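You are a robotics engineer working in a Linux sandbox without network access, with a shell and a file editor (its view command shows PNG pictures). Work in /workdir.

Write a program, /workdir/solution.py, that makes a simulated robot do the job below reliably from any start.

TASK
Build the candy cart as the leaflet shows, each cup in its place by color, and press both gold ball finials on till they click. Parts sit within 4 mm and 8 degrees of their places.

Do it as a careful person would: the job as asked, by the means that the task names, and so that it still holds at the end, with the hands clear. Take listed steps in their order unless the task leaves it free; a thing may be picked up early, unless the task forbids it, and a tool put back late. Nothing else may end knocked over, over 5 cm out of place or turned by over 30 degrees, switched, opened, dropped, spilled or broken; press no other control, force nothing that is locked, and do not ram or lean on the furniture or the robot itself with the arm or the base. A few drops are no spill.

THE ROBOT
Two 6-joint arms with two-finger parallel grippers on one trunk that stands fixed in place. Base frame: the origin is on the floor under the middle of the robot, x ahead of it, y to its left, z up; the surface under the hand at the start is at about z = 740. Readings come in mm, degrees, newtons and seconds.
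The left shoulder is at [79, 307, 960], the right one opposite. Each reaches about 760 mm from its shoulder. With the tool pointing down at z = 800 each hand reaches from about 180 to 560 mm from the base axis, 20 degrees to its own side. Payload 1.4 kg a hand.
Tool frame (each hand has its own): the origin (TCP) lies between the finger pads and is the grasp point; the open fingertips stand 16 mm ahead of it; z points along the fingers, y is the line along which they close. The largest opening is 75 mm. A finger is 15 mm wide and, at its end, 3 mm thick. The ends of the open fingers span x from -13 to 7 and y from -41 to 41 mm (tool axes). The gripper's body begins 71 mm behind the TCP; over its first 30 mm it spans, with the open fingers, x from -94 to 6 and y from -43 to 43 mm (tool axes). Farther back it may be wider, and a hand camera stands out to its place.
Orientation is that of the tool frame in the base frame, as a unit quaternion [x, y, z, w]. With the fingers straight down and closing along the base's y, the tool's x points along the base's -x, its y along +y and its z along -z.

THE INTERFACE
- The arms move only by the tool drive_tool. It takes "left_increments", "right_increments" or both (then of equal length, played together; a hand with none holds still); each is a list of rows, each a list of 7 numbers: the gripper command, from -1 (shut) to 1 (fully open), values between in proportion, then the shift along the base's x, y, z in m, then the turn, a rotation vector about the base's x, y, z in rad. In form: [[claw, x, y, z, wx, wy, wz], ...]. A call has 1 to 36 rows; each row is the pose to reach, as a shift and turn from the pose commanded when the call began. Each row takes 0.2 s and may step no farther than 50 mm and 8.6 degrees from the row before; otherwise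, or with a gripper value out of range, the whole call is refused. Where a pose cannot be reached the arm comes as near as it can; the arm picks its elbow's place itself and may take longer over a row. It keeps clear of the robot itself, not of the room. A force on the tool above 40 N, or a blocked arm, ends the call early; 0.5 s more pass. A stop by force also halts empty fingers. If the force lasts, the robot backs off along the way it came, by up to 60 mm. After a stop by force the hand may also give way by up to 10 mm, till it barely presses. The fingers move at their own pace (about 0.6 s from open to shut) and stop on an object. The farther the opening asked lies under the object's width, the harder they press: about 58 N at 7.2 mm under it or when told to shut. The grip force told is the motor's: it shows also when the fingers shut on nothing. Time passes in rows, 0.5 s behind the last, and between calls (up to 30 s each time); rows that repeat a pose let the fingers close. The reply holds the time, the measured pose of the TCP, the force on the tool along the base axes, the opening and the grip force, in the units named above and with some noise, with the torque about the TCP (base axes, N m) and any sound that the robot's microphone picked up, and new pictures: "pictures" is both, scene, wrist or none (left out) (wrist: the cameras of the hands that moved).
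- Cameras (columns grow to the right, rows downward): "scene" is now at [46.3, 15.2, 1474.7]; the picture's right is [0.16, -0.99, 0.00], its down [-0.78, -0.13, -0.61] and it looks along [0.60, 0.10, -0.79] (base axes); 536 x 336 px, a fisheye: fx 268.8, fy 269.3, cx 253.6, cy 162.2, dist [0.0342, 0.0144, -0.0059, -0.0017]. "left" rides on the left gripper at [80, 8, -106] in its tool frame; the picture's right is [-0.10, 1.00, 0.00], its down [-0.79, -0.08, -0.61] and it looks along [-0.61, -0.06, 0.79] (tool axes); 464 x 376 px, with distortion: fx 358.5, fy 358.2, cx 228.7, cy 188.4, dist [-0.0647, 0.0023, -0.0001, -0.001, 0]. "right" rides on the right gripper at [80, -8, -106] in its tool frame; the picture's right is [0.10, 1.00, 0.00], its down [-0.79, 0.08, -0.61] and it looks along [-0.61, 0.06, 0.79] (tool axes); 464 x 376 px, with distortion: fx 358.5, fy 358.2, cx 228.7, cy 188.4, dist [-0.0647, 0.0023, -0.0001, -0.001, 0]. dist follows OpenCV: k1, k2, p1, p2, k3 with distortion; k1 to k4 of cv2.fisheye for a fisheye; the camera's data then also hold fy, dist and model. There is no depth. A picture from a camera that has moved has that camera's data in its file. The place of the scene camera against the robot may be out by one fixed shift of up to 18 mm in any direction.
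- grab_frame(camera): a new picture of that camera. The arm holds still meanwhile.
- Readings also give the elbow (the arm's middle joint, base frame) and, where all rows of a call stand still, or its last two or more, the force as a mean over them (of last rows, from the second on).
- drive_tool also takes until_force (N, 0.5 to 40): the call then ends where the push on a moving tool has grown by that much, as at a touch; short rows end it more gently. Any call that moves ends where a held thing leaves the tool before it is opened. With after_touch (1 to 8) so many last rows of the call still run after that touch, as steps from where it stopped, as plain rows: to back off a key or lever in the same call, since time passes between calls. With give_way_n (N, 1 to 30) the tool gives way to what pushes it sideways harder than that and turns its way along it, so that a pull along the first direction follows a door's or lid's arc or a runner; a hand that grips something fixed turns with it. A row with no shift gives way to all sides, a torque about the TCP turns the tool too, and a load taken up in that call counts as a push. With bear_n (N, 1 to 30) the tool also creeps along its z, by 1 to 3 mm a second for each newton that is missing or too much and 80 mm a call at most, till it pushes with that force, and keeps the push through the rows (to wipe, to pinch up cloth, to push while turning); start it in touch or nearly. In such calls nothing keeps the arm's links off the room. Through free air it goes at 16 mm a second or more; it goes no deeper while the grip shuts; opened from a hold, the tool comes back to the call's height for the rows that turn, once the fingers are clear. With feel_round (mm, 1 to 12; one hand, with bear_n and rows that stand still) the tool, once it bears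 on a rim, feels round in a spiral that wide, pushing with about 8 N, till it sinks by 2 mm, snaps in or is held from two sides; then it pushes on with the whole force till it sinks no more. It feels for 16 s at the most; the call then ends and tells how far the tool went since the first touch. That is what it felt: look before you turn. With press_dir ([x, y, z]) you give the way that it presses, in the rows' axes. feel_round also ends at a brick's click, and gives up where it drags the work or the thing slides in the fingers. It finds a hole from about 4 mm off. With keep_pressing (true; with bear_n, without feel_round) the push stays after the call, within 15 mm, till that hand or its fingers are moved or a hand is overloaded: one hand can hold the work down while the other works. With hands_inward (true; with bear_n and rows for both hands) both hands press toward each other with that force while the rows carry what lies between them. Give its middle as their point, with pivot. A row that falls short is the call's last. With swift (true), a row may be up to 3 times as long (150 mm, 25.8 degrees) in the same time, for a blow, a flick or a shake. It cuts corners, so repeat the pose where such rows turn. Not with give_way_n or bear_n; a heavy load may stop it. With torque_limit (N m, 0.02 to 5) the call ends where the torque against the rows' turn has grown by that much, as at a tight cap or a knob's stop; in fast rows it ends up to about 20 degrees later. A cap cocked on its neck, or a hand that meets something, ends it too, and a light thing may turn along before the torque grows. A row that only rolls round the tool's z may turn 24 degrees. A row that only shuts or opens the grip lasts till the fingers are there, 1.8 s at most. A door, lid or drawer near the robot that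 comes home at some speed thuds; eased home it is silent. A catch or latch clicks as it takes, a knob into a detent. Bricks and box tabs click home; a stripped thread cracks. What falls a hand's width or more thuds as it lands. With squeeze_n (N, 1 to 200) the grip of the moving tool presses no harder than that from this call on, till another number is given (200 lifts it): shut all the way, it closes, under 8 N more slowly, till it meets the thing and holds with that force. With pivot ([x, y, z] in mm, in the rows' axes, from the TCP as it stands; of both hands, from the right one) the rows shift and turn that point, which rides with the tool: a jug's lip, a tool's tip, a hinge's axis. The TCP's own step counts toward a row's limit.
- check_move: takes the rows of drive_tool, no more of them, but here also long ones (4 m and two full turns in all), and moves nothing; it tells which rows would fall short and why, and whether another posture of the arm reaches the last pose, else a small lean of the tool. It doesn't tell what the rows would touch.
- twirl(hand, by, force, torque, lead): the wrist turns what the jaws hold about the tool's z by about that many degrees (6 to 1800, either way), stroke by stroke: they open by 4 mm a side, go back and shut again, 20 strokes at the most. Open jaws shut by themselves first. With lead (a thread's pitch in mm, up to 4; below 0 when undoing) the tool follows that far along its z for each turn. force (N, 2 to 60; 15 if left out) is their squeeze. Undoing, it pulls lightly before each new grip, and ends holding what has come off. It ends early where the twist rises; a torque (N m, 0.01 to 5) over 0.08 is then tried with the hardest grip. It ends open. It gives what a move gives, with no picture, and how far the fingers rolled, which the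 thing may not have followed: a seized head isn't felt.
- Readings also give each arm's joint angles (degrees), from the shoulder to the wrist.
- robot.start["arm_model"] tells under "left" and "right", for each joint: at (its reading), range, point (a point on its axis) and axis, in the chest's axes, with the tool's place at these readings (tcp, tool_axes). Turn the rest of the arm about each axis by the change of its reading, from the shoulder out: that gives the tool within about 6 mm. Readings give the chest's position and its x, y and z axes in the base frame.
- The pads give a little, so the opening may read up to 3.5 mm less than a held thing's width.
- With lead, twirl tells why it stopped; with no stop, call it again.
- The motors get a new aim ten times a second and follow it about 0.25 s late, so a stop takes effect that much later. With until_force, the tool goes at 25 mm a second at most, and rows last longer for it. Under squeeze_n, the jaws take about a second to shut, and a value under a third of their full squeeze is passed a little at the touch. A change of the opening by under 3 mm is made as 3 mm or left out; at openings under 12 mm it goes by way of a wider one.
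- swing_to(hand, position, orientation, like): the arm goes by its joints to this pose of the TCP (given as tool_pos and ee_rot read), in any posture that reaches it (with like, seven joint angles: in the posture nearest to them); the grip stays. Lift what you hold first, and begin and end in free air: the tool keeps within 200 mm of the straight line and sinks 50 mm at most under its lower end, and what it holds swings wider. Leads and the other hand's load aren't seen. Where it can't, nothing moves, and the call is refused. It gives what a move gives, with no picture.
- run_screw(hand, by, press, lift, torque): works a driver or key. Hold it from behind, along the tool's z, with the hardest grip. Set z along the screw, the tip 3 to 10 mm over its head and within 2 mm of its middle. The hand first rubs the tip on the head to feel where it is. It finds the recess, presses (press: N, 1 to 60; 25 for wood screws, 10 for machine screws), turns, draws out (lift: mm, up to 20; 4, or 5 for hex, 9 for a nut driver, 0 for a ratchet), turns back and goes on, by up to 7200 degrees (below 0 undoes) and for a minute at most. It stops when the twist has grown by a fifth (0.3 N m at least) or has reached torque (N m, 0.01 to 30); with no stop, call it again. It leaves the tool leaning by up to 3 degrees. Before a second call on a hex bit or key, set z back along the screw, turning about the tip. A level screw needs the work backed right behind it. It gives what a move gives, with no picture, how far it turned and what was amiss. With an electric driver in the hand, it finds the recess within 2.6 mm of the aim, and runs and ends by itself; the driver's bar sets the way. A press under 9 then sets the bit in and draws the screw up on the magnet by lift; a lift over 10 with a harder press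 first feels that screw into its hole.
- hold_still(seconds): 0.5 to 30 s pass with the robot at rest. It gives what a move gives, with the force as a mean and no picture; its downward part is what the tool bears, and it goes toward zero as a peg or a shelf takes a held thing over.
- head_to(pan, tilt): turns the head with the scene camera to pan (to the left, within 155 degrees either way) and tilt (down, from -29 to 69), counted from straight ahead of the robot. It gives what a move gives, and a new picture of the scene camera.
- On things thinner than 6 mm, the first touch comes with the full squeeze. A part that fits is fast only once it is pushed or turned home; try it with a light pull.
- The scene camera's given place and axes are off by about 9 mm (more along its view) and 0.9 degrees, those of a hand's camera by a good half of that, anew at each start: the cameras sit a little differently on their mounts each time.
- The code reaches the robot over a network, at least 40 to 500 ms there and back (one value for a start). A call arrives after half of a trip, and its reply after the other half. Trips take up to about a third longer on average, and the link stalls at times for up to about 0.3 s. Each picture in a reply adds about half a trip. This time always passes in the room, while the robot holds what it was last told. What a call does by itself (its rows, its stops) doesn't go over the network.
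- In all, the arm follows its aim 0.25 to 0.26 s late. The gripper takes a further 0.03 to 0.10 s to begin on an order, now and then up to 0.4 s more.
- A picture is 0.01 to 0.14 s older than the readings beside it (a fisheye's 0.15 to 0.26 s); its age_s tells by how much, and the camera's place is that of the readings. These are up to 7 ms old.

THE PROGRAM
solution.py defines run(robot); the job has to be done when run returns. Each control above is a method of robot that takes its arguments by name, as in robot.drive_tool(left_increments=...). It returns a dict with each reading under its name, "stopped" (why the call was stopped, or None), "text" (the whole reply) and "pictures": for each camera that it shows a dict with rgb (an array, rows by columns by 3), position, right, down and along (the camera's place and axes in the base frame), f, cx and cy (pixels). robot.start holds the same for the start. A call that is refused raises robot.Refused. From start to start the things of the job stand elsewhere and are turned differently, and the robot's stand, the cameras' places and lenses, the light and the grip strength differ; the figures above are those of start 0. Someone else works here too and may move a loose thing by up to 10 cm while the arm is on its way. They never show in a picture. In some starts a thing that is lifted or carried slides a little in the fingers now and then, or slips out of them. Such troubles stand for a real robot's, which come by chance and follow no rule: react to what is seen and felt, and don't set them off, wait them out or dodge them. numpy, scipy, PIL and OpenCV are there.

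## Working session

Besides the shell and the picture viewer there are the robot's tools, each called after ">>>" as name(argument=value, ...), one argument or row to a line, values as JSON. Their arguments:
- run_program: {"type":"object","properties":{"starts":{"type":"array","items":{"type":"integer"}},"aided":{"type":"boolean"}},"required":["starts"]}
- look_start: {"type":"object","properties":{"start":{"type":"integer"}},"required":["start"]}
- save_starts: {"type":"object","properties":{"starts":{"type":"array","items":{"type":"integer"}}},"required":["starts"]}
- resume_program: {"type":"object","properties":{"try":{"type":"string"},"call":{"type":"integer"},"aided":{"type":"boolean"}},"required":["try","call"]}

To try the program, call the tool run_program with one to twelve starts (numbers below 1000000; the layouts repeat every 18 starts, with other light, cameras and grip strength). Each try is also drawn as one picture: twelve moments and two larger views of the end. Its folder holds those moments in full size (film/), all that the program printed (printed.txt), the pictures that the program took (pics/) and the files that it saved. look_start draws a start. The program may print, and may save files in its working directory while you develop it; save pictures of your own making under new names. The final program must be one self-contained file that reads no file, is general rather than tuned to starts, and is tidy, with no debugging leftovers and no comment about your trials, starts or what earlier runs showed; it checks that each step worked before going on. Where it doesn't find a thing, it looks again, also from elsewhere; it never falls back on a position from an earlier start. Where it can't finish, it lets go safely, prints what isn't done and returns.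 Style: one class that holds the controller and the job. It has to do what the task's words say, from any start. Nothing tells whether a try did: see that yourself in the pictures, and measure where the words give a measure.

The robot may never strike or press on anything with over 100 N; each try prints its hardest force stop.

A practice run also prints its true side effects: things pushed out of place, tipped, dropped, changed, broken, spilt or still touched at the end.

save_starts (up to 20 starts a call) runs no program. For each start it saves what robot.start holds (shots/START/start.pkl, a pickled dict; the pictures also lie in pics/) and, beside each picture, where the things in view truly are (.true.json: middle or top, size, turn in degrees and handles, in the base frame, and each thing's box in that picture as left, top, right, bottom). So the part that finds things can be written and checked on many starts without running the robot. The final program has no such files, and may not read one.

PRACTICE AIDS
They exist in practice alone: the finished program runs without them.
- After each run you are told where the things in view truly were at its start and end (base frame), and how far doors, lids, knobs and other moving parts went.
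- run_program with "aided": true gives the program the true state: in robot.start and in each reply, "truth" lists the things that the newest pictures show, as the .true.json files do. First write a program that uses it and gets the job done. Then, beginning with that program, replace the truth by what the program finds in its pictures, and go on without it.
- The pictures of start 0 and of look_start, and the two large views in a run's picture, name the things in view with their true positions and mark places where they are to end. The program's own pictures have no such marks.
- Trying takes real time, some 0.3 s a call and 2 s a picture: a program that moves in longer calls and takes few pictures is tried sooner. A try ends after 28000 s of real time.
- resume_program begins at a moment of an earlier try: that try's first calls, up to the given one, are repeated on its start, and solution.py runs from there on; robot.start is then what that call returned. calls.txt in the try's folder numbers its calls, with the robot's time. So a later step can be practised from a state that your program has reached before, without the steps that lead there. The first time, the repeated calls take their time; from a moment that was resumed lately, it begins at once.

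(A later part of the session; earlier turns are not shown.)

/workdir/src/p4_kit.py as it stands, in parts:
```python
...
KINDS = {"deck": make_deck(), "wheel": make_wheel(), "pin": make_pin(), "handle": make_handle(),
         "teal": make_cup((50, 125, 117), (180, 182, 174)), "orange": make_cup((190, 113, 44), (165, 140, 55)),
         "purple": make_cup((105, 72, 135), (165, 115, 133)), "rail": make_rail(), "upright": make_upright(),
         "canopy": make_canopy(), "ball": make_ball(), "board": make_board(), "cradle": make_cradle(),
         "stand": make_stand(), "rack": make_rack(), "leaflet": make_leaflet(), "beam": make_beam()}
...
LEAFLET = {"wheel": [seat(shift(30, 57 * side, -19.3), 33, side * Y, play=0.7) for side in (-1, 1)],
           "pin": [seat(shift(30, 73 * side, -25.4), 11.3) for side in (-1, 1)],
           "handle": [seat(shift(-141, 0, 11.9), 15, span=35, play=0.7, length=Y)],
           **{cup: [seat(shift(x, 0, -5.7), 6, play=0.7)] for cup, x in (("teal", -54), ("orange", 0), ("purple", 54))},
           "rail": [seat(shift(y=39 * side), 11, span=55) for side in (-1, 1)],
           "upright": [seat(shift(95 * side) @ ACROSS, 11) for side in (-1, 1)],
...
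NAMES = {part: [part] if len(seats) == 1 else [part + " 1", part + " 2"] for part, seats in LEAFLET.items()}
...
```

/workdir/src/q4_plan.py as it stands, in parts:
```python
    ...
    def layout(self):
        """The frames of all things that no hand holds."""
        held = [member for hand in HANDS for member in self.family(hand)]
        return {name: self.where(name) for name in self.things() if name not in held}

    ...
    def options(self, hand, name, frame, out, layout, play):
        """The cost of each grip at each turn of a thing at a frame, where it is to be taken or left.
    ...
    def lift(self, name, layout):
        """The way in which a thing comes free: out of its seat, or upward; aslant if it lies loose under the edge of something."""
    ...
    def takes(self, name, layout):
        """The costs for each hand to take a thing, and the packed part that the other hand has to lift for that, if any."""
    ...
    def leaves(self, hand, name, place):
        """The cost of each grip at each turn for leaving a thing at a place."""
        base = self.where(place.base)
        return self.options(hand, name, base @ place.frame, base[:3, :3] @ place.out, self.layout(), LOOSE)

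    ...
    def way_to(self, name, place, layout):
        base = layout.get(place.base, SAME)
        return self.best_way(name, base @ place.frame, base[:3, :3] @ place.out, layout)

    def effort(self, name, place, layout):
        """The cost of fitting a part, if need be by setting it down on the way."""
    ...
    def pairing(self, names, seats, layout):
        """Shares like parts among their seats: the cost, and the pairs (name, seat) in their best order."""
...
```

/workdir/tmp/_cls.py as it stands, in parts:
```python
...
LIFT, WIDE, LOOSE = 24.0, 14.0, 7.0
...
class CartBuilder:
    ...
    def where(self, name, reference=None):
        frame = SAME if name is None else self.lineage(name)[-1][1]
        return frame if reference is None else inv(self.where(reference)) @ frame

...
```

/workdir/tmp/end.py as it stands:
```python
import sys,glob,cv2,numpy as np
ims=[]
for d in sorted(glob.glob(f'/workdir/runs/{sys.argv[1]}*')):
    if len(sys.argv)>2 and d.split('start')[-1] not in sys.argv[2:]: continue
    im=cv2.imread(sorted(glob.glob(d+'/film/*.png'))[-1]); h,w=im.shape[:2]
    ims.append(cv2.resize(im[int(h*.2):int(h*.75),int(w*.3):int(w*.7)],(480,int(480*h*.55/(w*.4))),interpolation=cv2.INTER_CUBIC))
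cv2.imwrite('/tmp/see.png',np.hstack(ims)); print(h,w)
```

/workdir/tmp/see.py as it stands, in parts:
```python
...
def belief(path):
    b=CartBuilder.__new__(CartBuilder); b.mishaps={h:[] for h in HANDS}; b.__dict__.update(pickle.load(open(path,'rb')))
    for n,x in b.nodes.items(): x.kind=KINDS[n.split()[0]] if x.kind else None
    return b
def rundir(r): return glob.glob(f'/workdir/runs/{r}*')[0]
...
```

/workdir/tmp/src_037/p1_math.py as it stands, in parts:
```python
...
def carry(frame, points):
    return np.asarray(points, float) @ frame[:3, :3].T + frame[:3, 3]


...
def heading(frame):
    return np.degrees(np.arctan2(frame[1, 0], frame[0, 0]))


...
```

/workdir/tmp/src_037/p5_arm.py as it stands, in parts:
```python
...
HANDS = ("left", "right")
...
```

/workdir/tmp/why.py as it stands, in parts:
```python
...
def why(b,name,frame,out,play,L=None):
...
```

>>> run_program(
  starts=[91,92,93,94,103,105],
)

```text
start 91: the program ran to its end; ended at 964 s after 544 calls; force stops 0; side effects: none; picture: runs/038_start91/film.png
truly, at the start (base frame, mm): plywood cart deck middle [393.0, 106.0, 784.0], turned -91.0 degrees; pink cart wheel middle [295.0, 407.0, 791.0], turned -90.0 degrees; white scalloped rail middle [355.0, 355.0, 765.0], turned -90.0 degrees; white cart upright middle [480.0, 400.0, 817.0], turned -90.0 degrees; pink cart wheel middle [295.0, 303.0, 791.0], turned -90.0 degrees; gold axle pin middle [277.0, -374.0, 754.0], turned -107.0 degrees; white scalloped rail middle [415.0, 355.0, 765.0], turned -90.0 degrees; white cart upright middle [480.0, 310.0, 817.0], turned -90.0 degrees; teal candy cup middle [454.0, -96.0, 757.0], turned 171.0 degrees; orange candy cup middle [345.0, -407.0, 757.0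], turned -4.0 degrees; purple candy cup middle [385.0, -152.0, 757.0], turned 66.0 degrees; striped canopy middle [489.0, -258.0, 759.0], turned -90.0 degrees; candy chalkboard middle [285.0, -187.0, 784.0], turned -90.0 degrees; cart handle middle [275.0, 120.0, 761.0], turned 0.0 degrees; gold ball finial middle [264.0, -280.0, 751.0], turned 135.0 degrees; gold ball finial middle [390.0, -308.0, 751.0], turned 133.0 degrees
truly, at the end (base frame, mm): plywood cart deck middle [447.0, 28.0, 784.0], turned 150.0 degrees; pink cart wheel middle [372.0, 5.0, 786.0], turned 150.0 degrees; white scalloped rail middle [446.0, 73.0, 812.0], turned 150.0 degrees; white cart upright middle [509.0, -8.0, 864.0], turned -120.0 degrees; pink cart wheel middle [429.0, 104.0, 786.0], turned -30.0 degrees; white scalloped rail middle [407.0, 6.0, 812.0], turned 150.0 degrees; white cart upright middle [345.0, 86.0, 864.0], turned -120.0 degrees; teal candy cup middle [473.0, 12.0, 817.0], turned 154.0 degrees; orange candy cup middle [426.0, 39.0, 817.0], turned -62.0 degrees; purple candy cup middle [381.0, 66.0, 817.0], turned 156.0 degrees; striped canopy middle [427.0, 39.0, 920.0], turned -30.0 degrees; candy chalkboard middle [427.0, 39.0, 965.0], turned -30.0 degrees; cart handle middle [548.0, -30.0, 818.0], turned -30.0 degrees; gold ball finial middle [345.0, 86.0, 935.0], turned 106.0 degrees; gold ball finial middle [509.0, -8.0, 935.0], turned 150.0 degrees; white bearing disc middle [285.0, -645.0, 744.0], turned -90.0 degrees
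The cart is built.

start 92: the program ran to its end; ended at 1507 s after 786 calls; force stops 0; side effects: none; picture: runs/038_start92/film.png
truly, at the start (base frame, mm): plywood cart deck middle [651.0, 12.0, 784.0], turned 94.0 degrees; pink cart wheel middle [395.0, 357.0, 791.0], turned -90.0 degrees; white scalloped rail middle [455.0, 305.0, 765.0], turned -90.0 degrees; white cart upright middle [580.0, 350.0, 817.0], turned -90.0 degrees; pink cart wheel middle [395.0, 253.0, 791.0], turned -90.0 degrees; white scalloped rail middle [515.0, 305.0, 765.0], turned -90.0 degrees; white cart upright middle [580.0, 260.0, 817.0], turned -90.0 degrees; teal candy cup middle [427.0, -162.0, 757.0], turned -14.0 degrees; orange candy cup middle [514.0, -409.0, 757.0], turned -120.0 degrees; purple candy cup middle [667.0, -198.0, 757.0], turned 81.0 degrees; striped canopy middle [762.0, -320.0, 759.0], turned -176.0 degrees; candy chalkboard middle [385.0, -237.0, 784.0], turned -90.0 degrees; cart handle middle [375.0, 70.0, 761.0], turned 0.0 degrees; gold ball finial middle [437.0, -305.0, 751.0], turned 79.0 degrees; gold ball finial middle [382.0, -484.0, 751.0], turned 129.0 degrees; white balloon collar middle [430.0, 695.0, 749.0], turned -90.0 degrees
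truly, at the end (base frame, mm): plywood cart deck middle [482.0, -79.0, 784.0], turned -18.0 degrees; pink cart wheel middle [550.0, -41.0, 786.0], turned 164.0 degrees; white scalloped rail middle [516.0, -49.0, 812.0], turned 162.0 degrees; white cart upright middle [528.0, 27.0, 743.0], turned 159.0 degrees; pink cart wheel middle [515.0, -150.0, 786.0], turned 162.0 degrees; white scalloped rail middle [492.0, -124.0, 812.0], turned 162.0 degrees; white cart upright middle [413.0, -57.0, 864.0], turned -108.0 degrees; teal candy cup middle [453.0, -70.0, 817.0], turned 11.0 degrees; orange candy cup middle [504.0, -87.0, 817.0], turned -100.0 degrees; purple candy cup middle [555.0, -102.0, 817.0], turned 46.0 degrees; striped canopy middle [762.0, -320.0, 759.0], turned -176.0 degrees; candy chalkboard middle [385.0, -237.0, 784.0], turned -90.0 degrees; cart handle middle [370.0, -43.0, 818.0], turned -18.0 degrees; gold ball finial middle [437.0, -305.0, 751.0], turned 79.0 degrees; gold ball finial middle [382.0, -484.0, 751.0], turned 129.0 degrees; white bearing disc middle [385.0, -695.0, 744.0], turned -90.0 degrees
the right arm was held up
no arm can fit the upright 2
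no arm can fit the upright 2
no arm can fit the upright 2
no arm can fit the upright 2
no arm can fit the upright 2
no arm can fit the upright 2
no arm can fit the upright 2
no arm can fit the upright 2
no arm can fit the upright 2
Not fitted: upright 2, canopy, ball 1, ball 2, board

start 93: the program ran to its end; ended at 1020 s after 581 calls; force stops 0; side effects: none; picture: runs/038_start93/film.png
truly, at the start (base frame, mm): plywood cart deck middle [502.0, 118.0, 784.0], turned -98.0 degrees; pink cart wheel middle [345.0, 407.0, 791.0], turned -90.0 degrees; gold axle pin middle [640.0, 22.0, 754.0], turned -30.0 degrees; white scalloped rail middle [405.0, 355.0, 765.0], turned -90.0 degrees; white cart upright middle [530.0, 400.0, 817.0], turned -90.0 degrees; pink cart wheel middle [345.0, 303.0, 791.0], turned -90.0 degrees; gold axle pin middle [286.0, -51.0, 754.0], turned 48.0 degrees; white scalloped rail middle [465.0, 355.0, 765.0], turned -90.0 degrees; white cart upright middle [530.0, 310.0, 817.0], turned -90.0 degrees; teal candy cup middle [402.0, -229.0, 757.0], turned -174.0 degrees; orange candy cup middle [476.0, -344.0, 757.0], turned 80.0 degrees; purple candy cup middle [407.0, -62.0, 757.0], turned 97.0 degrees; striped canopy middle [556.0, -175.0, 759.0], turned 91.0 degrees; candy chalkboard middle [335.0, -187.0, 784.0], turned -90.0 degrees; cart handle middle [325.0, 120.0, 761.0], turned 0.0 degrees; gold ball finial middle [363.0, -290.0, 751.0], turned 41.0 degrees
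truly, at the end (base frame, mm): plywood cart deck middle [443.0, 124.0, 784.0], turned -75.0 degrees; pink cart wheel middle [401.0, 59.0, 786.0], turned 104.0 degrees; gold axle pin middle [386.0, 54.0, 794.0], turned 46.0 degrees; white scalloped rail middle [411.0, 92.0, 812.0], turned 105.0 degrees; white cart upright middle [473.0, 10.0, 864.0], turned -165.0 degrees; pink cart wheel middle [511.0, 88.0, 786.0], turned 105.0 degrees; white scalloped rail middle [486.0, 112.0, 812.0], turned 105.0 degrees; white cart upright middle [425.0, 194.0, 864.0], turned -165.0 degrees; teal candy cup middle [434.0, 155.0, 817.0], turned 178.0 degrees; orange candy cup middle [449.0, 102.0, 817.0], turned 114.0 degrees; purple candy cup middle [462.0, 50.0, 817.0], turned 160.0 degrees; striped canopy middle [449.0, 102.0, 921.0], turned 105.0 degrees; candy chalkboard middle [449.0, 102.0, 965.0], turned -75.0 degrees; cart handle middle [412.0, 239.0, 818.0], turned 104.0 degrees; gold ball finial middle [425.0, 193.0, 935.0], turned 117.0 degrees; gold ball finial middle [473.0, 11.0, 935.0], turned -59.0 degrees
The cart is built.

start 94: the program ran to its end; ended at 1084 s after 647 calls; force stops 0; side effects: none; picture: runs/038_start94/film.png
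truly, at the start (base frame, mm): plywood cart deck middle [500.0, 157.0, 784.0], turned -90.0 degrees; pink cart wheel middle [345.0, 457.0, 791.0], turned -90.0 degrees; gold axle pin middle [598.0, -44.0, 754.0], turned 90.0 degrees; white scalloped rail middle [405.0, 405.0, 765.0], turned -90.0 degrees; white cart upright middle [530.0, 450.0, 817.0], turned -90.0 degrees; pink cart wheel middle [345.0, 353.0, 791.0], turned -90.0 degrees; gold axle pin middle [366.0, 125.0, 754.0], turned -94.0 degrees; white scalloped rail middle [465.0, 405.0, 765.0], turned -90.0 degrees; white cart upright middle [530.0, 360.0, 817.0], turned -90.0 degrees; teal candy cup middle [381.0, -216.0, 757.0], turned 129.0 degrees; orange candy cup middle [394.0, -353.0, 757.0], turned -144.0 degrees; purple candy cup middle [473.0, -27.0, 757.0], turned 33.0 degrees; striped canopy middle [525.0, -199.0, 759.0], turned -92.0 degrees; candy chalkboard middle [335.0, -137.0, 784.0], turned -90.0 degrees; cart handle middle [325.0, 170.0, 761.0], turned 0.0 degrees; gold ball finial middle [292.0, -238.0, 751.0], turned -135.0 degrees
truly, at the end (base frame, mm): plywood cart deck middle [507.0, 163.0, 784.0], turned -167.0 degrees; pink cart wheel middle [468.0, 95.0, 786.0], turned -166.0 degrees; white scalloped rail middle [476.0, 196.0, 812.0], turned -167.0 degrees; white cart upright middle [577.0, 179.0, 864.0], turned -77.0 degrees; pink cart wheel middle [442.0, 206.0, 786.0], turned 13.0 degrees; gold axle pin middle [438.0, 221.0, 794.0], turned 128.0 degrees; white scalloped rail middle [493.0, 120.0, 812.0], turned -167.0 degrees; white cart upright middle [392.0, 136.0, 864.0], turned -77.0 degrees; teal candy cup middle [538.0, 170.0, 817.0], turned 140.0 degrees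; orange candy cup middle [485.0, 159.0, 817.0], turned -146.0 degrees; purple candy cup middle [432.0, 145.0, 817.0], turned 61.0 degrees; striped canopy middle [484.0, 158.0, 920.0], turned -167.0 degrees; candy chalkboard middle [485.0, 158.0, 965.0], turned 13.0 degrees; cart handle middle [621.0, 190.0, 818.0], turned 13.0 degrees; gold ball finial middle [577.0, 179.0, 935.0], turned -91.0 degrees; gold ball finial middle [391.0, 136.0, 935.0], turned -94.0 degrees
The cart is built.

start 103: the program ran to its end; ended at 1262 s after 637 calls; force stops 0; side effects: none; picture: runs/038_start103/film.png
truly, at the start (base frame, mm): plywood cart deck middle [455.0, 129.0, 784.0], turned -2.0 degrees; pink cart wheel middle [295.0, 407.0, 791.0], turned -90.0 degrees; gold axle pin middle [249.0, -288.0, 754.0], turned 105.0 degrees; white scalloped rail middle [355.0, 355.0, 765.0], turned -90.0 degrees; white cart upright middle [480.0, 400.0, 817.0], turned -90.0 degrees; pink cart wheel middle [295.0, 303.0, 791.0], turned -90.0 degrees; gold axle pin middle [538.0, -7.0, 754.0], turned 117.0 degrees; white scalloped rail middle [415.0, 355.0, 765.0], turned -90.0 degrees; white cart upright middle [480.0, 310.0, 817.0], turned -90.0 degrees; teal candy cup middle [348.0, -242.0, 757.0], turned 60.0 degrees; orange candy cup middle [310.0, -327.0, 757.0], turned 157.0 degrees; purple candy cup middle [469.0, -29.0, 757.0], turned 77.0 degrees; striped canopy middle [518.0, -316.0, 759.0], turned 85.0 degrees; candy chalkboard middle [285.0, -187.0, 784.0], turned -90.0 degrees; cart handle middle [275.0, 120.0, 761.0], turned 0.0 degrees; gold ball finial middle [346.0, -159.0, 751.0], turned -98.0 degrees
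truly, at the end (base frame, mm): plywood cart deck middle [450.0, 129.0, 784.0], turned -163.0 degrees; pink cart wheel middle [416.0, 59.0, 786.0], turned -163.0 degrees; white scalloped rail middle [440.0, 85.0, 812.0], turned -163.0 degrees; white cart upright middle [337.0, 95.0, 864.0], turned 107.0 degrees; pink cart wheel middle [383.0, 168.0, 786.0], turned 17.0 degrees; gold axle pin middle [379.0, 183.0, 794.0], turned 44.0 degrees; white scalloped rail middle [417.0, 159.0, 812.0], turned -163.0 degrees; white cart upright middle [519.0, 150.0, 864.0], turned 107.0 degrees; teal candy cup middle [481.0, 138.0, 817.0], turned 54.0 degrees; orange candy cup middle [428.0, 123.0, 817.0], turned 146.0 degrees; purple candy cup middle [377.0, 107.0, 817.0], turned 95.0 degrees; striped canopy middle [428.0, 122.0, 920.0], turned 17.0 degrees; candy chalkboard middle [428.0, 122.0, 965.0], turned 17.0 degrees; cart handle middle [563.0, 162.0, 818.0], turned 17.0 degrees; gold ball finial middle [519.0, 150.0, 935.0], turned -52.0 degrees; gold ball finial middle [337.0, 95.0, 935.0], turned 154.0 degrees
The cart is built.

start 105: the program ran to its end; ended at 1165 s after 616 calls; force stops 0; side effects: cart finial is still touched; picture: runs/038_start105/film.png
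truly, at the start (base frame, mm): plywood cart deck middle [550.0, 145.0, 784.0], turned 86.0 degrees; pink cart wheel middle [395.0, 457.0, 791.0], turned -90.0 degrees; gold axle pin middle [427.0, 160.0, 754.0], turned 104.0 degrees; white scalloped rail middle [455.0, 405.0, 765.0], turned -90.0 degrees; white cart upright middle [580.0, 450.0, 817.0], turned -90.0 degrees; pink cart wheel middle [395.0, 353.0, 791.0], turned -90.0 degrees; gold axle pin middle [414.0, 28.0, 754.0], turned -23.0 degrees; white scalloped rail middle [515.0, 405.0, 765.0], turned -90.0 degrees; white cart upright middle [580.0, 360.0, 817.0], turned -90.0 degrees; teal candy cup middle [500.0, -210.0, 757.0], turned -106.0 degrees; orange candy cup middle [517.0, -311.0, 757.0], turned 18.0 degrees; purple candy cup middle [469.0, -106.0, 757.0], turned -141.0 degrees; striped canopy middle [654.0, -199.0, 759.0], turned -78.0 degrees; candy chalkboard middle [385.0, -137.0, 784.0], turned -90.0 degrees; cart handle middle [375.0, 170.0, 761.0], turned 0.0 degrees; gold ball finial middle [354.0, -187.0, 751.0], turned -169.0 degrees
truly, at the end (base frame, mm): plywood cart deck middle [547.0, 47.0, 784.0], turned 151.0 degrees; pink cart wheel middle [473.0, 22.0, 786.0], turned 152.0 degrees; white scalloped rail middle [508.0, 23.0, 812.0], turned 151.0 degrees; striped canopy middle [527.0, 58.0, 920.0], turned -29.0 degrees; candy chalkboard middle [385.0, -137.0, 784.0], turned -90.0 degrees; gold ball finial middle [135.0, 12.0, 970.0], turned 90.0 degrees; gold ball finial middle [345.0, -330.0, 751.0], turned 56.0 degrees; white bearing disc middle [385.0, -595.0, 744.0], turned -90.0 degrees; rainbow wheel middle [540.0, -515.0, 754.0], turned -70.0 degrees
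the right arm was held up
the right arm was held up
there is no room to set the ball 2 down
there is no room to set the ball 2 down
there is no room to set the ball 2 down
there is no room to set the ball 2 down
there is no room to set the ball 2 down
there is no room to set the ball 2 down
there is no room to set the ball 2 down
there is no room to set the ball 2 down
there is no room to set the ball 2 down
Not fitted: ball 1, ball 2, board
```

```bash
cd /workdir/tmp; for r in 038_start92 038_start105; do echo $r; n=$(grep -n "held up" ../runs/$r/dbg.txt | head -1 | cut -d: -f1); sed -n "$((n-14)),$((n+14))p" ../runs/$r/dbg.txt | cut -c1-260; done
```

```text
038_start92
[622]   meet left 23 0.8 -> 5.9 72 (array([309.4, 108.2, 883.9]), array([ 0.5, -0.7, -0.6])) 3s
[622]  take upright 2 left #24 w44 cost 0.7 tilt 30 at [577.4 350.1 868.9]
[625]  look l upright 2:0.76/230/2/1.6
[628]  look l upright 2:0.74/248/4/0.7
[634]  look l upright 2:0.71/271/1/0.7 upright 2:0.72/275/0/0.8
[634]   held 42.8 [-0.5  0.   0.7 -0.2  0.2  0.1]
[634]   meet left 24 0.7 -> 6.1 72 (array([389.1, 207.6, 914.4]), array([ 0.2, -0.5, -0.8])) 3s
[636]  look l upright 2:0.66/277/0/0.4 upright 2:0.66/275/0/0.4 rail 2:0.29/38/0/0.1
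[636]  take upright 2 right #72 w6 cost 6.1 tilt 69 at [374.9 182.8 868.1]
[639]  look r upright 2:0.81/151/4/2.6 upright 2:0.83/150/1/2.3
[643]  look r upright 2:0.82/153/4/0.9 upright 2:0.82/153/0/1.6
[649]  look r upright 2:0.69/156/0/0.4 upright 2:0.75/137/2/4.0
[649]   held 5.4 [-0.2  0.  -1.4 -0.   0.4 -0.1]
[651] !! stopped in row 10 (right hand): the held thing left the tool; the commanded pose is now the measured one {'heard': 'thud'} ['heard: thud']
[651] !! TROUBLE the right arm was held up
[651] == step upright t=1086
[659]  look s deck:0.51/83/0/2.3
[670] !! find upright 2 4 True [   0.    0. 5000.] -> [550.4  81.3 743. ] [-0.4 -0.9 -0. ]
[670] !! at upright 2 None [529.4  26.3 743. ] x [ 0.9 -0.4  0. ] y [-0. -0.  1.] z [-0.4 -0.9 -0. ]
[670] !! TROUBLE no arm can fit the upright 2
[670] == step upright t=1130
[673]  look s deck:0.55/76/0/2.3
[684]   find upright 2 4 True [550.4  81.3 743. ] -> [550.4  81.3 743. ] [-0.4 -0.9 -0. ]
[684] !! at upright 2 None [529.3  26.3 743. ] x [ 0.9 -0.4  0. ] y [-0. -0.  1.] z [-0.4 -0.9 -0. ]
[684] !! TROUBLE no arm can fit the upright 2
[684] == step upright t=1176
[687]  look s deck:0.59/82/0/2.7
[698]   find upright 2 4 True [550.4  81.3 743. ] -> [550.4  81.3 743. ] [-0.4 -0.9 -0. ]
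[698] !! at upright 2 None [529.3  26.3 743. ] x [ 0.9 -0.4  0. ] y [-0. -0.  1.] z [-0.4 -0.9 -0. ]
038_start105
[239]  look r deck:0.78/836/42/2.6 teal:0.72/147/0/1.5 teal:0.72/147/0/1.5
[241]   adv 2.0 [-0.  -0.   9.7  0.3] -> [-0.6  0.8  2.   0.1] 2.0
[242]   adv -2.0 [-0.6  0.8  2.   0.1] -> [ 1.   0.5 -2.3  0.2] -2.3
[243]  look r deck:0.73/1394/14/2.4 teal:0.71/112/0/0.2 teal:0.72/112/0/0.2
[243]   in hand [0.5 0.  0.8 2.2 0.1 2.6]
[247]  look r deck:0.80/791/11/2.7 teal:0.77/106/0/0.6
[247] ** put teal r deck x1 [-0.1  0.4  0.1  0.7]
[247] == step orange t=438
[247]  take orange right #7 w44 cost 1.6 tilt 40 at [ 513.3 -314.   773.2]
[250]  look r orange:0.69/136/5/2.9
[254]  look r orange:0.66/136/4/1.8
[259]  look r orange:0.65/148/0/1.5 orange:0.65/148/0/1.5 handle:0.29/22/0/2.5
[259]   held 42.1 [ 1.  -0.  -0.3  0.5  0.3 -0.1]
[260] !! stopped in row 8 (right hand): the held thing left the tool; the commanded pose is now the measured one {} []
[260] !! TROUBLE the right arm was held up
[260] == step orange t=461
[268]  look s deck:0.58/152/0/3.0 wheel 1:0.19/23/0/5.2
[279] !! find orange 4 True [   0.    0. 5000.] -> [ 541.2 -225.   740. ] [-0.  0.  1.]
[279] !! at orange None [ 541.2 -225.   757. ] x [ 1. -0.  0.] y [ 0.  1. -0.] z [-0.  0.  1.]
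[279]  take orange right #7 w44 cost 1.6 tilt 40 at [ 537.5 -228.7  773.1]
[282]  look r orange:0.73/136/2/2.2
[285]  look r orange:0.72/142/7/2.8 canopy:0.84/851/32/2.8
[294]  look r orange:0.68/148/1/0.5 orange:0.67/149/0/0.5
[294]   held 42.1 [-0.  -0.   0.1 -1.5  0.3 -1.9]
[296]  look r deck:0.84/537/2/1.2 orange:0.66/148/0/0.3 orange:0.66/149/0/0.3
[298]  look r deck:0.81/549/15/2.4 orange:0.57/149/0/0.2 orange:0.57/149/0/0.2
[304]   adv 2.0 [0.1 0.6 6.7 0.9] -> [-0.2  0.7  0.7  0.3] 0.7
[305]   adv -2.0 [-0.2  0.7  0.7  0.3] -> [-2.3 -0.1 -1.3  0.3] -1.3
[306]  look r deck:0.70/1303/1/0.6 orange:0.59/114/0/1.6 orange:0.59/114/0/1.7
```

```bash
cd /workdir/tmp; n=$(grep -n "held up" ../runs/038_start105/dbg.txt | tail -1 | cut -d: -f1); sed -n "$((n-14)),$((n+8))p" ../runs/038_start105/dbg.txt | cut -c1-260; tail -5 ../runs/038_start105/dbg.txt; grep -h "!!" ../runs/038_start{91,93,94,103}/dbg.txt | grep -v "snap\|click" | cut -c1-160; python3 end.py 038 92 105
```

```text
[571]  look r ball 2:0.85/54/3/0.7
[581]  look r ball 2:0.70/42/0/0.4 ball 2:0.69/43/0/0.6
[581]   held 21.4 [-0.1  0.   0.2 -0.3 -0.8 -0.3]
[581]   meet right 6 1.5 -> 33.1 13 (array([259.2,  97.2, 922.2]), array([ 0.5,  0.8, -0.4])) 16s
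[583]  look r ball 2:0.75/43/1/1.8 ball 2:0.78/43/0/1.6
[583]  take ball 2 left #13 w23 cost 33.1 tilt 51 at [268.3 109.  923.5]
[586]  look l ball 2:0.76/36/1/1.4 ball 2:0.77/36/0/1.5
[590]  look l ball 2:0.73/38/2/1.4 ball 2:0.74/39/0/0.7
[600]  look l ball 2:0.78/50/0/1.6 ball 2:0.79/48/0/2.2
[600]   held 21.6 [ 0.6  0.  -1.4  0.4 -0.   0.4]
[600]   meet left 13 33.1 -> 12.6 8 (array([142.4,  17.9, 971.2]), array([-0.6, -0.7, -0.4])) 7s
[603]  look l ball 2:0.62/51/0/0.7 ball 2:0.68/49/0/0.8
[603]  take ball 2 right #8 w23 cost 12.6 tilt 41 at [133.3  11.1 976.5]
[605] !! None {'right hand out of reach, approached as far as the arm can': "row 34 (row 34: the arm would meet the robot's body; short by 14.0 mm and 4.0 degrees)"} []
[605] !! TROUBLE the right arm was held up
[605] == step ball t=1100
[606] !! TROUBLE there is no room to set the ball 2 down
[606] == step ball t=1102
[607] !! TROUBLE there is no room to set the ball 2 down
[607] == step ball t=1107
[608] !! TROUBLE there is no room to set the ball 2 down
[608] == step ball t=1112
[609] !! TROUBLE there is no room to set the ball 2 down
[613] !! TROUBLE there is no room to set the ball 2 down
[613] == step ball t=1141
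[614] !! TROUBLE there is no room to set the ball 2 down
[616] == end t=1165
[616] ** real 1706 cpu 488
[170] !! find deck 2 False [428.1  39.9 805.8] -> [428.1  39.9 805.8] [-0. -0.  1.]
[175] !! find deck 2 False [428.1  40.  805.8] -> [428.1  40.  805.8] [-0. -0.  1.]
[206] !! at pin 1 deck [529.4  91.2 793.3] x [ 0.3 -1.  -0. ] y [ 1.   0.3 -0. ] z [ 0. -0.  1.]
[295] !! find deck 2 False [450.5 102.2 805.3] -> [450.5 102.2 805.3] [-0. -0.  1.]
[30] !! find canopy 12 True [ 517.1 -332.5  757.3] -> [ 515.8 -312.   757.3] [ 0. -0.  1.]
[30] !! find pin 2 12 False [   0.    0. 5000.] -> [   0.    0. 5000.] [0. 0. 1.]
[60] !! at pin 2 None [ 249.2 -287.3  754.5] x [1. 0. 0.] y [-0.  1.  0.] z [-0. -0.  1.]
400 640
```

View /tmp/see.png

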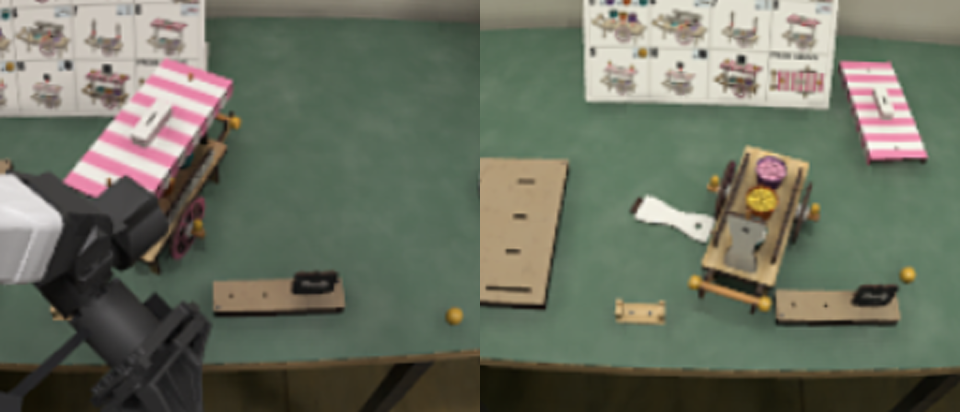

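```bash
cd /workdir/tmp; cat why.py; awk -F'[][]' '$2>=560 && $2<=570' ../runs/038_start105/dbg.txt | cut -c1-150; grep -E "take (deck|canopy)|put (deck|canopy)" ../runs/038_start105/dbg.txt; sed -n 80,144p ../src/p5_arm.py; ls ../runs/038_start105 | grep ^ck | tr '\n' ' '
```

```text
from see import *
def why(b,name,frame,out,play,L=None):
    L=L or b.layout()
    for hand in HANDS:
        shape=b.nodes[name].kind; st=grip_stations(shape,frame,out); P,room=b.postures(hand,st); room=room.reshape(st.shape[:3]).min(2); ok=room>1
        blocks=b.blocks(L,name); cr=crowding(shape,frame,st,blocks,play,ok); ok2=np.isfinite(cr)
        hull={n:round(float(clearance(carry(frame,shape.hull)+[[out],[out+35*Z]],0,b.blocks({n:L[n]})[1:]).min()),1) for n in L if n!=name}
        s=f'{hand} reach {ok.sum()} (best room {room.max():.0f}) uncrowded {ok2.sum()} hull { {n:v for n,v in hull.items() if v<8} }'
        if ok.any() and not ok2.any():
            pl,r=gripper_balls(round(shape.grips[0].width+play)); pts=carry_all(st[ok].reshape(-1,4,4),pl)
            C={n:clearance(pts,r,b.blocks({n:L[n]})).reshape(-1,5).min(1) for n in L if n!=name}; k=np.min(list(C.values()),0).argmax(); s+=f' crowd { {n:round(float(v[k]),1) for n,v in C.items() if v[k]<8} }'
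        if ok2.any():
            Q=P.reshape(*ok.shape,5,6)[ok2][:,::2].reshape(-1,6); C={n:clearance(*b.outline(hand,Q),b.blocks({n:L[n]})).reshape(-1,3).min(1) for n in L if n!=name}; k=np.min(list(C.values()),0).argmax(); s+=f' arm { {n:round(float(v[k]),1) for n,v in C.items() if v[k]<8} }'
        print('  ',s)
if __name__=='__main__':
    b=belief(f'{rundir(sys.argv[1])}/ck{sys.argv[2]}.pkl'); part,names,seats=b.next_seats(); L=b.layout(); print(part,names,L['deck'][:2,3],heading(L['deck']))
    for n in names: print('take',n,L[n][:3,3]); why(b,n,L[n],LIFT*Z,WIDE)
    for p in seats: print('leave',(L[p.base]@p.frame)[:3,3]); why(b,names[0],L[p.base]@p.frame,L[p.base][:3,:3]@p.out,LOOSE)
[563]  look r ball 2:0.87/54/1/1.1
[30]  take deck left #14 w17 cost 1.2 tilt 20 at [550.7 195.1 816.7]
[50] ** put deck l None x0 [-1.7 -0.3  0.   0.2]
[480]  take canopy right #39 w64 cost 2.0 tilt 50 at [ 649.2 -200.9  778.3]
[559] ** put canopy r deck x4 [-0.3  0.1  0.1  0.2]
@functools.cache
def gripper_balls(opening):
    """Balls that enclose the gripper and its camera, with points over the fingers: their places and their radii."""
    balls = [(x, y, -80, 22) for x in (-76, -44, -12) for y in (-32, 0, 32)]
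    balls += [(x, side * (opening / 2 + 10), -68, 17) for x in (-78, -55, -32, -9) for side in (-1, 1)]
    balls += [(-44, 0, -135, 36), (-44, 0, -108, 36), (5, 0, -128, 14), (30, 0, -124, 14), (55, 0, -120, 15), (86, 0, -114, 27)]
    sections = finger_sections(opening)[::-1]
    for z in (15.3, 14, 10, 5, 0, -6, -12, -19, -27, -36, -46, -58):
        corners = np.array([[np.interp(-z, -sections[:, 0, 2], values) for values in corner.T] for corner in sections.transpose(1, 0, 2)])
        count = int(np.ceil((corners[1, 0] - corners[0, 0]) / 9)) + 1
        points = np.vstack([np.linspace(corners[2], corners[3], count), np.linspace(corners[0], corners[1], count)[::2]])
        balls += [(x, side * y, z, 0) for x, y, z in points for side in (-1, 1)]
    return np.array(balls)[:, :3], np.array(balls)[:, 3]


def grip_stations(shape, frame, out):
    """Tool frames by grip and turn for a thing at a frame: on it, drawn back from it, and with it moved by `out`."""
    tools = frame @ shape.turns[None] @ np.array([grip.frame for grip in shape.grips])[:, None]
    backs = np.array([[shift(z=-part * (grip.depth + HOVER)) for part in (0, 0.35, 1)] for grip in shape.grips])
    lifts = np.array([pose(part * out) for part in (0.5, 1)])
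    return np.concatenate([tools[:, :, None] @ backs[:, None], lifts @ tools[:, :, None]], 2)


def penalty(margin):
    """The cost of keeping only so many mm or degrees from a limit."""
    return np.where(margin > 1, 4 / np.maximum(margin, 1), np.inf)


def softness(mounts, postures):
    """The cost of pressing down in these postures, by how far the arm gives for each newton."""
    frames = chain(mounts, postures)
    levers = np.cross(frames[:, :6, :3, 2], frames[:, 6:, :3, 3] - frames[:, :6, :3, 3])[..., 2]
    return 2 * np.maximum((levers ** 2 / STIFFNESS).sum(1) - 4.5, 0)


def crowding(shape, frame, stations, blocks, play, wanted=True):
    """The cost of how near the gripper, opened by `play`, comes to blocks at the stations of each grip and turn."""
    costs, own = np.full(stations.shape[:2], np.inf), [(frame @ place, size) for place, size in shape.blocks]
    for width in {grip.width for grip in shape.grips}:
        chosen = np.isinf(costs) & wanted & np.array([grip.width == width for grip in shape.grips])[:, None]
        places, radii = gripper_balls(round(min(width + play, 75)))
        points = carry_all(stations[chosen].reshape(-1, 4, 4), places)
        touching = clearance(points, radii, own).reshape(-1, 5)[:, :3].min(1) < 1
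        costs[chosen] = penalty(clearance(points, radii, blocks).reshape(-1, 5).min(1) * ~touching)
    return costs


def clearance(points, radii, blocks):
    """For each row of balls, the least distance to any block (FAR at the most)."""
    flat, sizes = points.reshape(-1, 3), np.broadcast_to(radii, points.shape[:2]).ravel()
    least, low, high = np.full(len(flat), FAR), flat.T - sizes - FAR / 2, flat.T + sizes + FAR / 2
    lowest, highest = low.min(1, initial=1e9), high.max(1, initial=-1e9)
    for frame, (a, b, c, corner, puff) in blocks:
        extent = np.abs(frame[:3, :3]) @ [a + corner, b + corner, c] + puff
        first, last = frame[:3, 3] - extent, frame[:3, 3] + extent
        if (first < highest).all() and (last > lowest).all():
            near = np.flatnonzero((low[2] < last[2]) & (high[1] > first[1]) & (low[1] < last[1]))
            near = near[(high[0, near] > first[0]) & (low[0, near] < last[0])]
            x, y, z = (np.abs((flat[near] - frame[:3, 3]) @ frame[:3, :3]) - [a, b, c]).T
            side = np.hypot(np.maximum(x, 0), np.maximum(y, 0)) + np.minimum(np.maximum(x, y), 0) - corner
            distance = np.hypot(np.maximum(side, 0), np.maximum(z, 0)) + np.minimum(np.maximum(side, z), 0)
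            least[near] = np.minimum(least[near], distance - puff - sizes[near])
    return least.reshape(points.shape[:2]).min(1)


ck0.pkl ck120.pkl ck158.pkl ck185.pkl ck220.pkl ck247.pkl ck260.pkl ck310.pkl ck339.pkl ck375.pkl ck415.pkl ck451.pkl ck480.pkl ck50.pkl ck559.pkl ck605.pkl ck606.pkl ck607.pkl ck608.pkl ck609.pkl ck610.pkl ck611.pkl ck612.pkl ck613.pkl ck616.pkl ck91.pkl 
```

View /workdir/runs/038_start105/film.png

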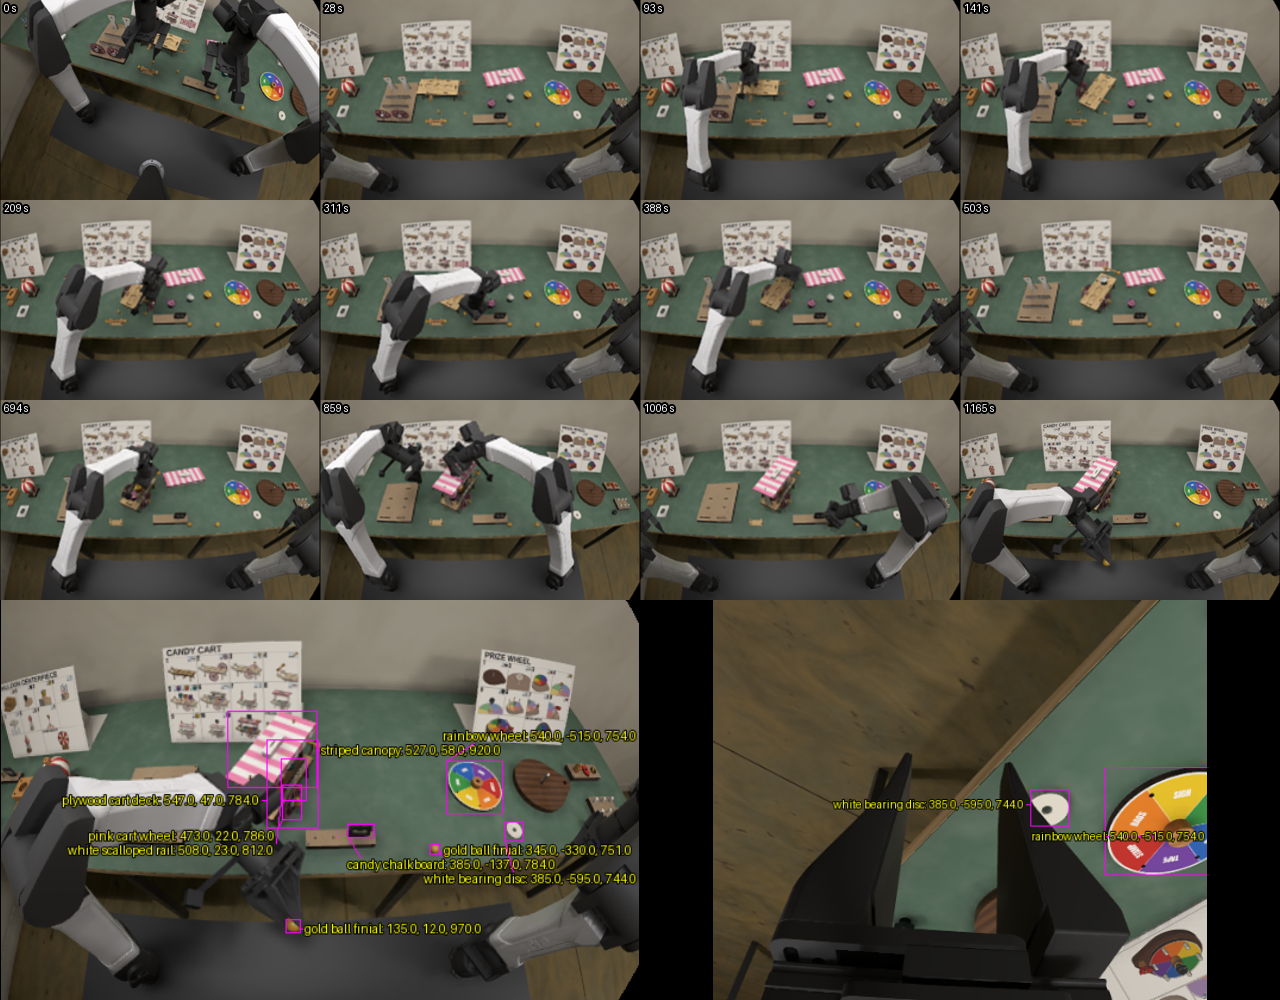

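```bash
cd /workdir/tmp; export OMP_NUM_THREADS=1; python3 why.py 038_start105 559; cat > t2.py <<'EOF'
from see import *
for ck in (50,559):
    b=belief(f'{rundir("038_start105")}/ck{ck}.pkl'); L=b.layout(); print(ck,L['deck'][:3,3],heading(L['deck']))
    if ck==50:
        for part,seats in LEAFLET.items():
            more,pairs=b.pairing(NAMES[part],seats,L); print(part,round(more,1),end='; ')
            L.update({name:L[p.base]@p.frame for name,p in pairs}) if part!='ball' else None
            if part=='canopy': break
        print()
    for n in NAMES['ball']:
        for p in LEAFLET['ball']:
            g=L['canopy']@p.frame
            print(n,g[:3,3],'way %.1f effort %.1f'%(b.way_to(n,p,L).cost,b.effort(n,p,L)),{h:(round(b.options(h,n,g,p.out,L,LOOSE).min(),1),round(b.takes(n,L)[0][h].min(),1)) for h in HANDS})
EOF
python3 t2.py | sed 's/np.float64//g'; grep -h "take ball\|press\|put ball" ../runs/036_start69/dbg.txt ../runs/037_start87/dbg.txt | cut -c1-130; grep -h "put deck\|take deck" ../runs/036_start69/dbg.txt ../runs/037_start87/dbg.txt
```

```text
ball ['ball 1', 'ball 2'] [528.51  58.22] 151.30934144589975
take ball 1 [ 345.29 -330.69  740.  ]
   left reach 1 (best room 2) uncrowded 0 hull {} crowd {'beam': -2.0, 'leaflet': -2.0, 'rack': -2.0, 'deck': -2.0, 'canopy': -2.0, 'stand': -2.0, 'cradle': -2.0, 'teal': -2.0, 'orange': -2.0, 'purple': -2.0, 'ball 2': -2.0, 'pin 1': -2.0, 'pin 2': -2.0, 'wheel 1': -2.0, 'wheel 2': -2.0, 'rail 1': -2.0, 'rail 2': -2.0, 'upright 1': -2.0, 'upright 2': -2.0, 'board': -2.0, 'handle': -2.0}
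   right reach 136 (best room 54) uncrowded 123 hull {} arm {}
take ball 2 [ 353.63 -189.36  740.01]
   left reach 33 (best room 66) uncrowded 2 hull {} arm {}
   right reach 138 (best room 54) uncrowded 21 hull {} arm {}
leave [612.11  12.96 923.43]
   left reach 5 (best room 18) uncrowded 2 hull {} arm {}
   right reach 5 (best room 17) uncrowded 5 hull {} arm {}
leave [445.44 104.19 923.48]
   left reach 70 (best room 62) uncrowded 70 hull {} arm {}
   right reach 21 (best room 53) uncrowded 21 hull {} arm {}
50 [528.28  59.67 806.  ] 150.18269513715046
wheel 2.9; pin 6.9; handle 1.6; teal 1.6; orange 1.6; purple 1.5; rail 7.0; upright 2.9; canopy 2.0; 
ball 1 [610.72  12.45 923.8 ] way inf effort 23.1 {'left': ((10.0), (inf)), 'right': ((10.2), (1.1))}
ball 1 [445.87 106.92 923.81] way 6.5 effort 6.5 {'left': ((1.9), (inf)), 'right': ((5.1), (1.1))}
ball 2 [610.72  12.45 923.8 ] way inf effort 23.2 {'left': ((10.0), (inf)), 'right': ((10.2), (1.3))}
ball 2 [445.87 106.92 923.81] way 6.7 effort 6.7 {'left': ((1.9), (inf)), 'right': ((5.1), (1.3))}
559 [528.51  58.22 805.62] 151.30934144589975
ball 1 [612.11  12.96 923.43] way inf effort 23.0 {'left': ((9.9), (inf)), 'right': ((10.1), (1.1))}
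ball 1 [445.44 104.19 923.48] way 6.0 effort 6.0 {'left': ((1.9), (inf)), 'right': ((4.6), (1.1))}
ball 2 [612.11  12.96 923.43] way inf effort 23.1 {'left': ((9.9), (3.8)), 'right': ((10.1), (1.2))}
ball 2 [445.44 104.19 923.48] way 6.1 effort 6.1 {'left': ((1.9), (3.8)), 'right': ((4.6), (1.2))}
[953]  take ball 2 right #7 w23 cost 9.6 tilt 40 at [ 343.7 -333.6  757.1]
[996]   press True F12 soft 5.7 [ 0.6 -0.   3.2  0.3] -> [-0.1  0.1 -1.   0.4]
[1000] ** put ball 2 r canopy x1 [ 0.3 -0.1 -0.1  0.4]
[1000]  take ball 1 right #7 w23 cost 7.3 tilt 40 at [ 352.6 -191.   757.1]
[1041]   press True F24 soft 2.9 [0.5 0.5 3.2 0.2] -> [-2.8 -0.4 -1.   0.5]
[1045] ** put ball 1 r canopy x1 [ 0.1  0.2 -0.3  0.5]
[588]  take ball 2 right #6 w23 cost 1.4 tilt 30 at [ 343.3 -333.5  757.9]
[606]  take ball 2 left #31 w23 cost 32.8 tilt 75 at [ 350.8 -166.5  887.8]
[625]  take ball 2 right #8 w23 cost 15.6 tilt 56 at [232.2 -27.4 903.5]
[663]   press True F12 soft 7.6 [0.8 0.5 3.8 0.3] -> [ 0.9  0.1 -0.3  0.5]
[667] ** put ball 2 r canopy x1 [0.4 0.1 0.  1.2]
[667]  take ball 1 right #6 w23 cost 6.9 tilt 30 at [ 352.7 -191.1  757.9]
[702]   press True F15 soft 2.2 [-0.2  0.6  1.4  0.1] -> [-0.4  0.3 -0.6  0.1]
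[706] ** put ball 1 r canopy x1 [0.2 0.6 0.1 0.4]
[30]  take deck left #14 w17 cost 1.3 tilt 20 at [550.9 195.7 816.7]
[54] ** put deck l None x0 [-2.   0.9  0.   0. ]
[30]  take deck left #14 w17 cost 1.2 tilt 20 at [550.5 195.  816.7]
[47] ** put deck l None x0 [0.7 0.7 0.  0.1]
```

```bash
cd /workdir/tmp; export OMP_NUM_THREADS=1; cat > t2.py <<'EOF'
from why import *
b=belief(f'{rundir("038_start92")}/ck670.pkl'); n='upright 2'; b.nodes[n].kind=KINDS['upright'].awkward; L=b.layout()
print('in deck frame',b.where(n,'deck')[:3,3],carry(b.where(n,'deck'),[(0,0,128),(22,0,112),(-22,0,112)]),'lift',b.lift(n,L))
why(b,n,L[n],b.lift(n,L),WIDE)
for p in LEAFLET['upright']: print({h:b.leaves(h,n,p).min() for h in HANDS})
EOF
python3 t2.py; python3 see.py 038_start92 $(ls ../runs/038_start92 | grep -oP '^pic\K\d+' | sort -n | awk '$1>659 && $1<670' | sed 's/$/:upright_2,wheel_1,wheel_2,deck/' | head -3)
```

```text
in deck frame [ -9.17 174.07 -62.06] [[-15.97  46.25 -62.13]
 [  6.85  61.06 -62.1 ]
 [-37.09  63.4  -62.14]] lift [-7.07  7.07 24.  ]
   left reach 9 (best room 13) uncrowded 0 hull {'deck': 2.9, 'wheel 2': 5.6} crowd {'beam': -49.5, 'leaflet': -49.5, 'rack': -49.5, 'deck': -49.5, 'canopy': -49.5, 'stand': -49.5, 'cradle': -49.5, 'teal': -49.5, 'orange': -49.5, 'purple': -49.5, 'ball 1': -49.5, 'ball 2': -49.5, 'pin 1': -49.5, 'pin 2': -49.5, 'wheel 1': -49.5, 'wheel 2': -49.5, 'rail 1': -49.5, 'rail 2': -49.5, 'upright 1': -49.5, 'board': -49.5, 'handle': -49.5}
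   right reach 16 (best room 47) uncrowded 0 hull {'deck': 2.9, 'wheel 2': 5.6} crowd {'beam': 3.7, 'leaflet': 3.7, 'rack': 3.7, 'deck': -1.7, 'canopy': 3.7, 'stand': 3.7, 'cradle': 3.7, 'teal': 3.7, 'orange': 3.6, 'purple': 3.7, 'ball 1': 3.7, 'ball 2': 3.7, 'pin 1': 3.7, 'pin 2': 3.7, 'wheel 1': 3.7, 'wheel 2': -14.6, 'rail 1': -6.6, 'rail 2': -10.2, 'upright 1': 3.7, 'board': 3.7, 'handle': 3.7}
{'left': np.float64(2.0416056814955565), 'right': np.float64(1.980108558276843)}
{'left': np.float64(inf), 'right': np.float64(0.7181337968716572)}
```

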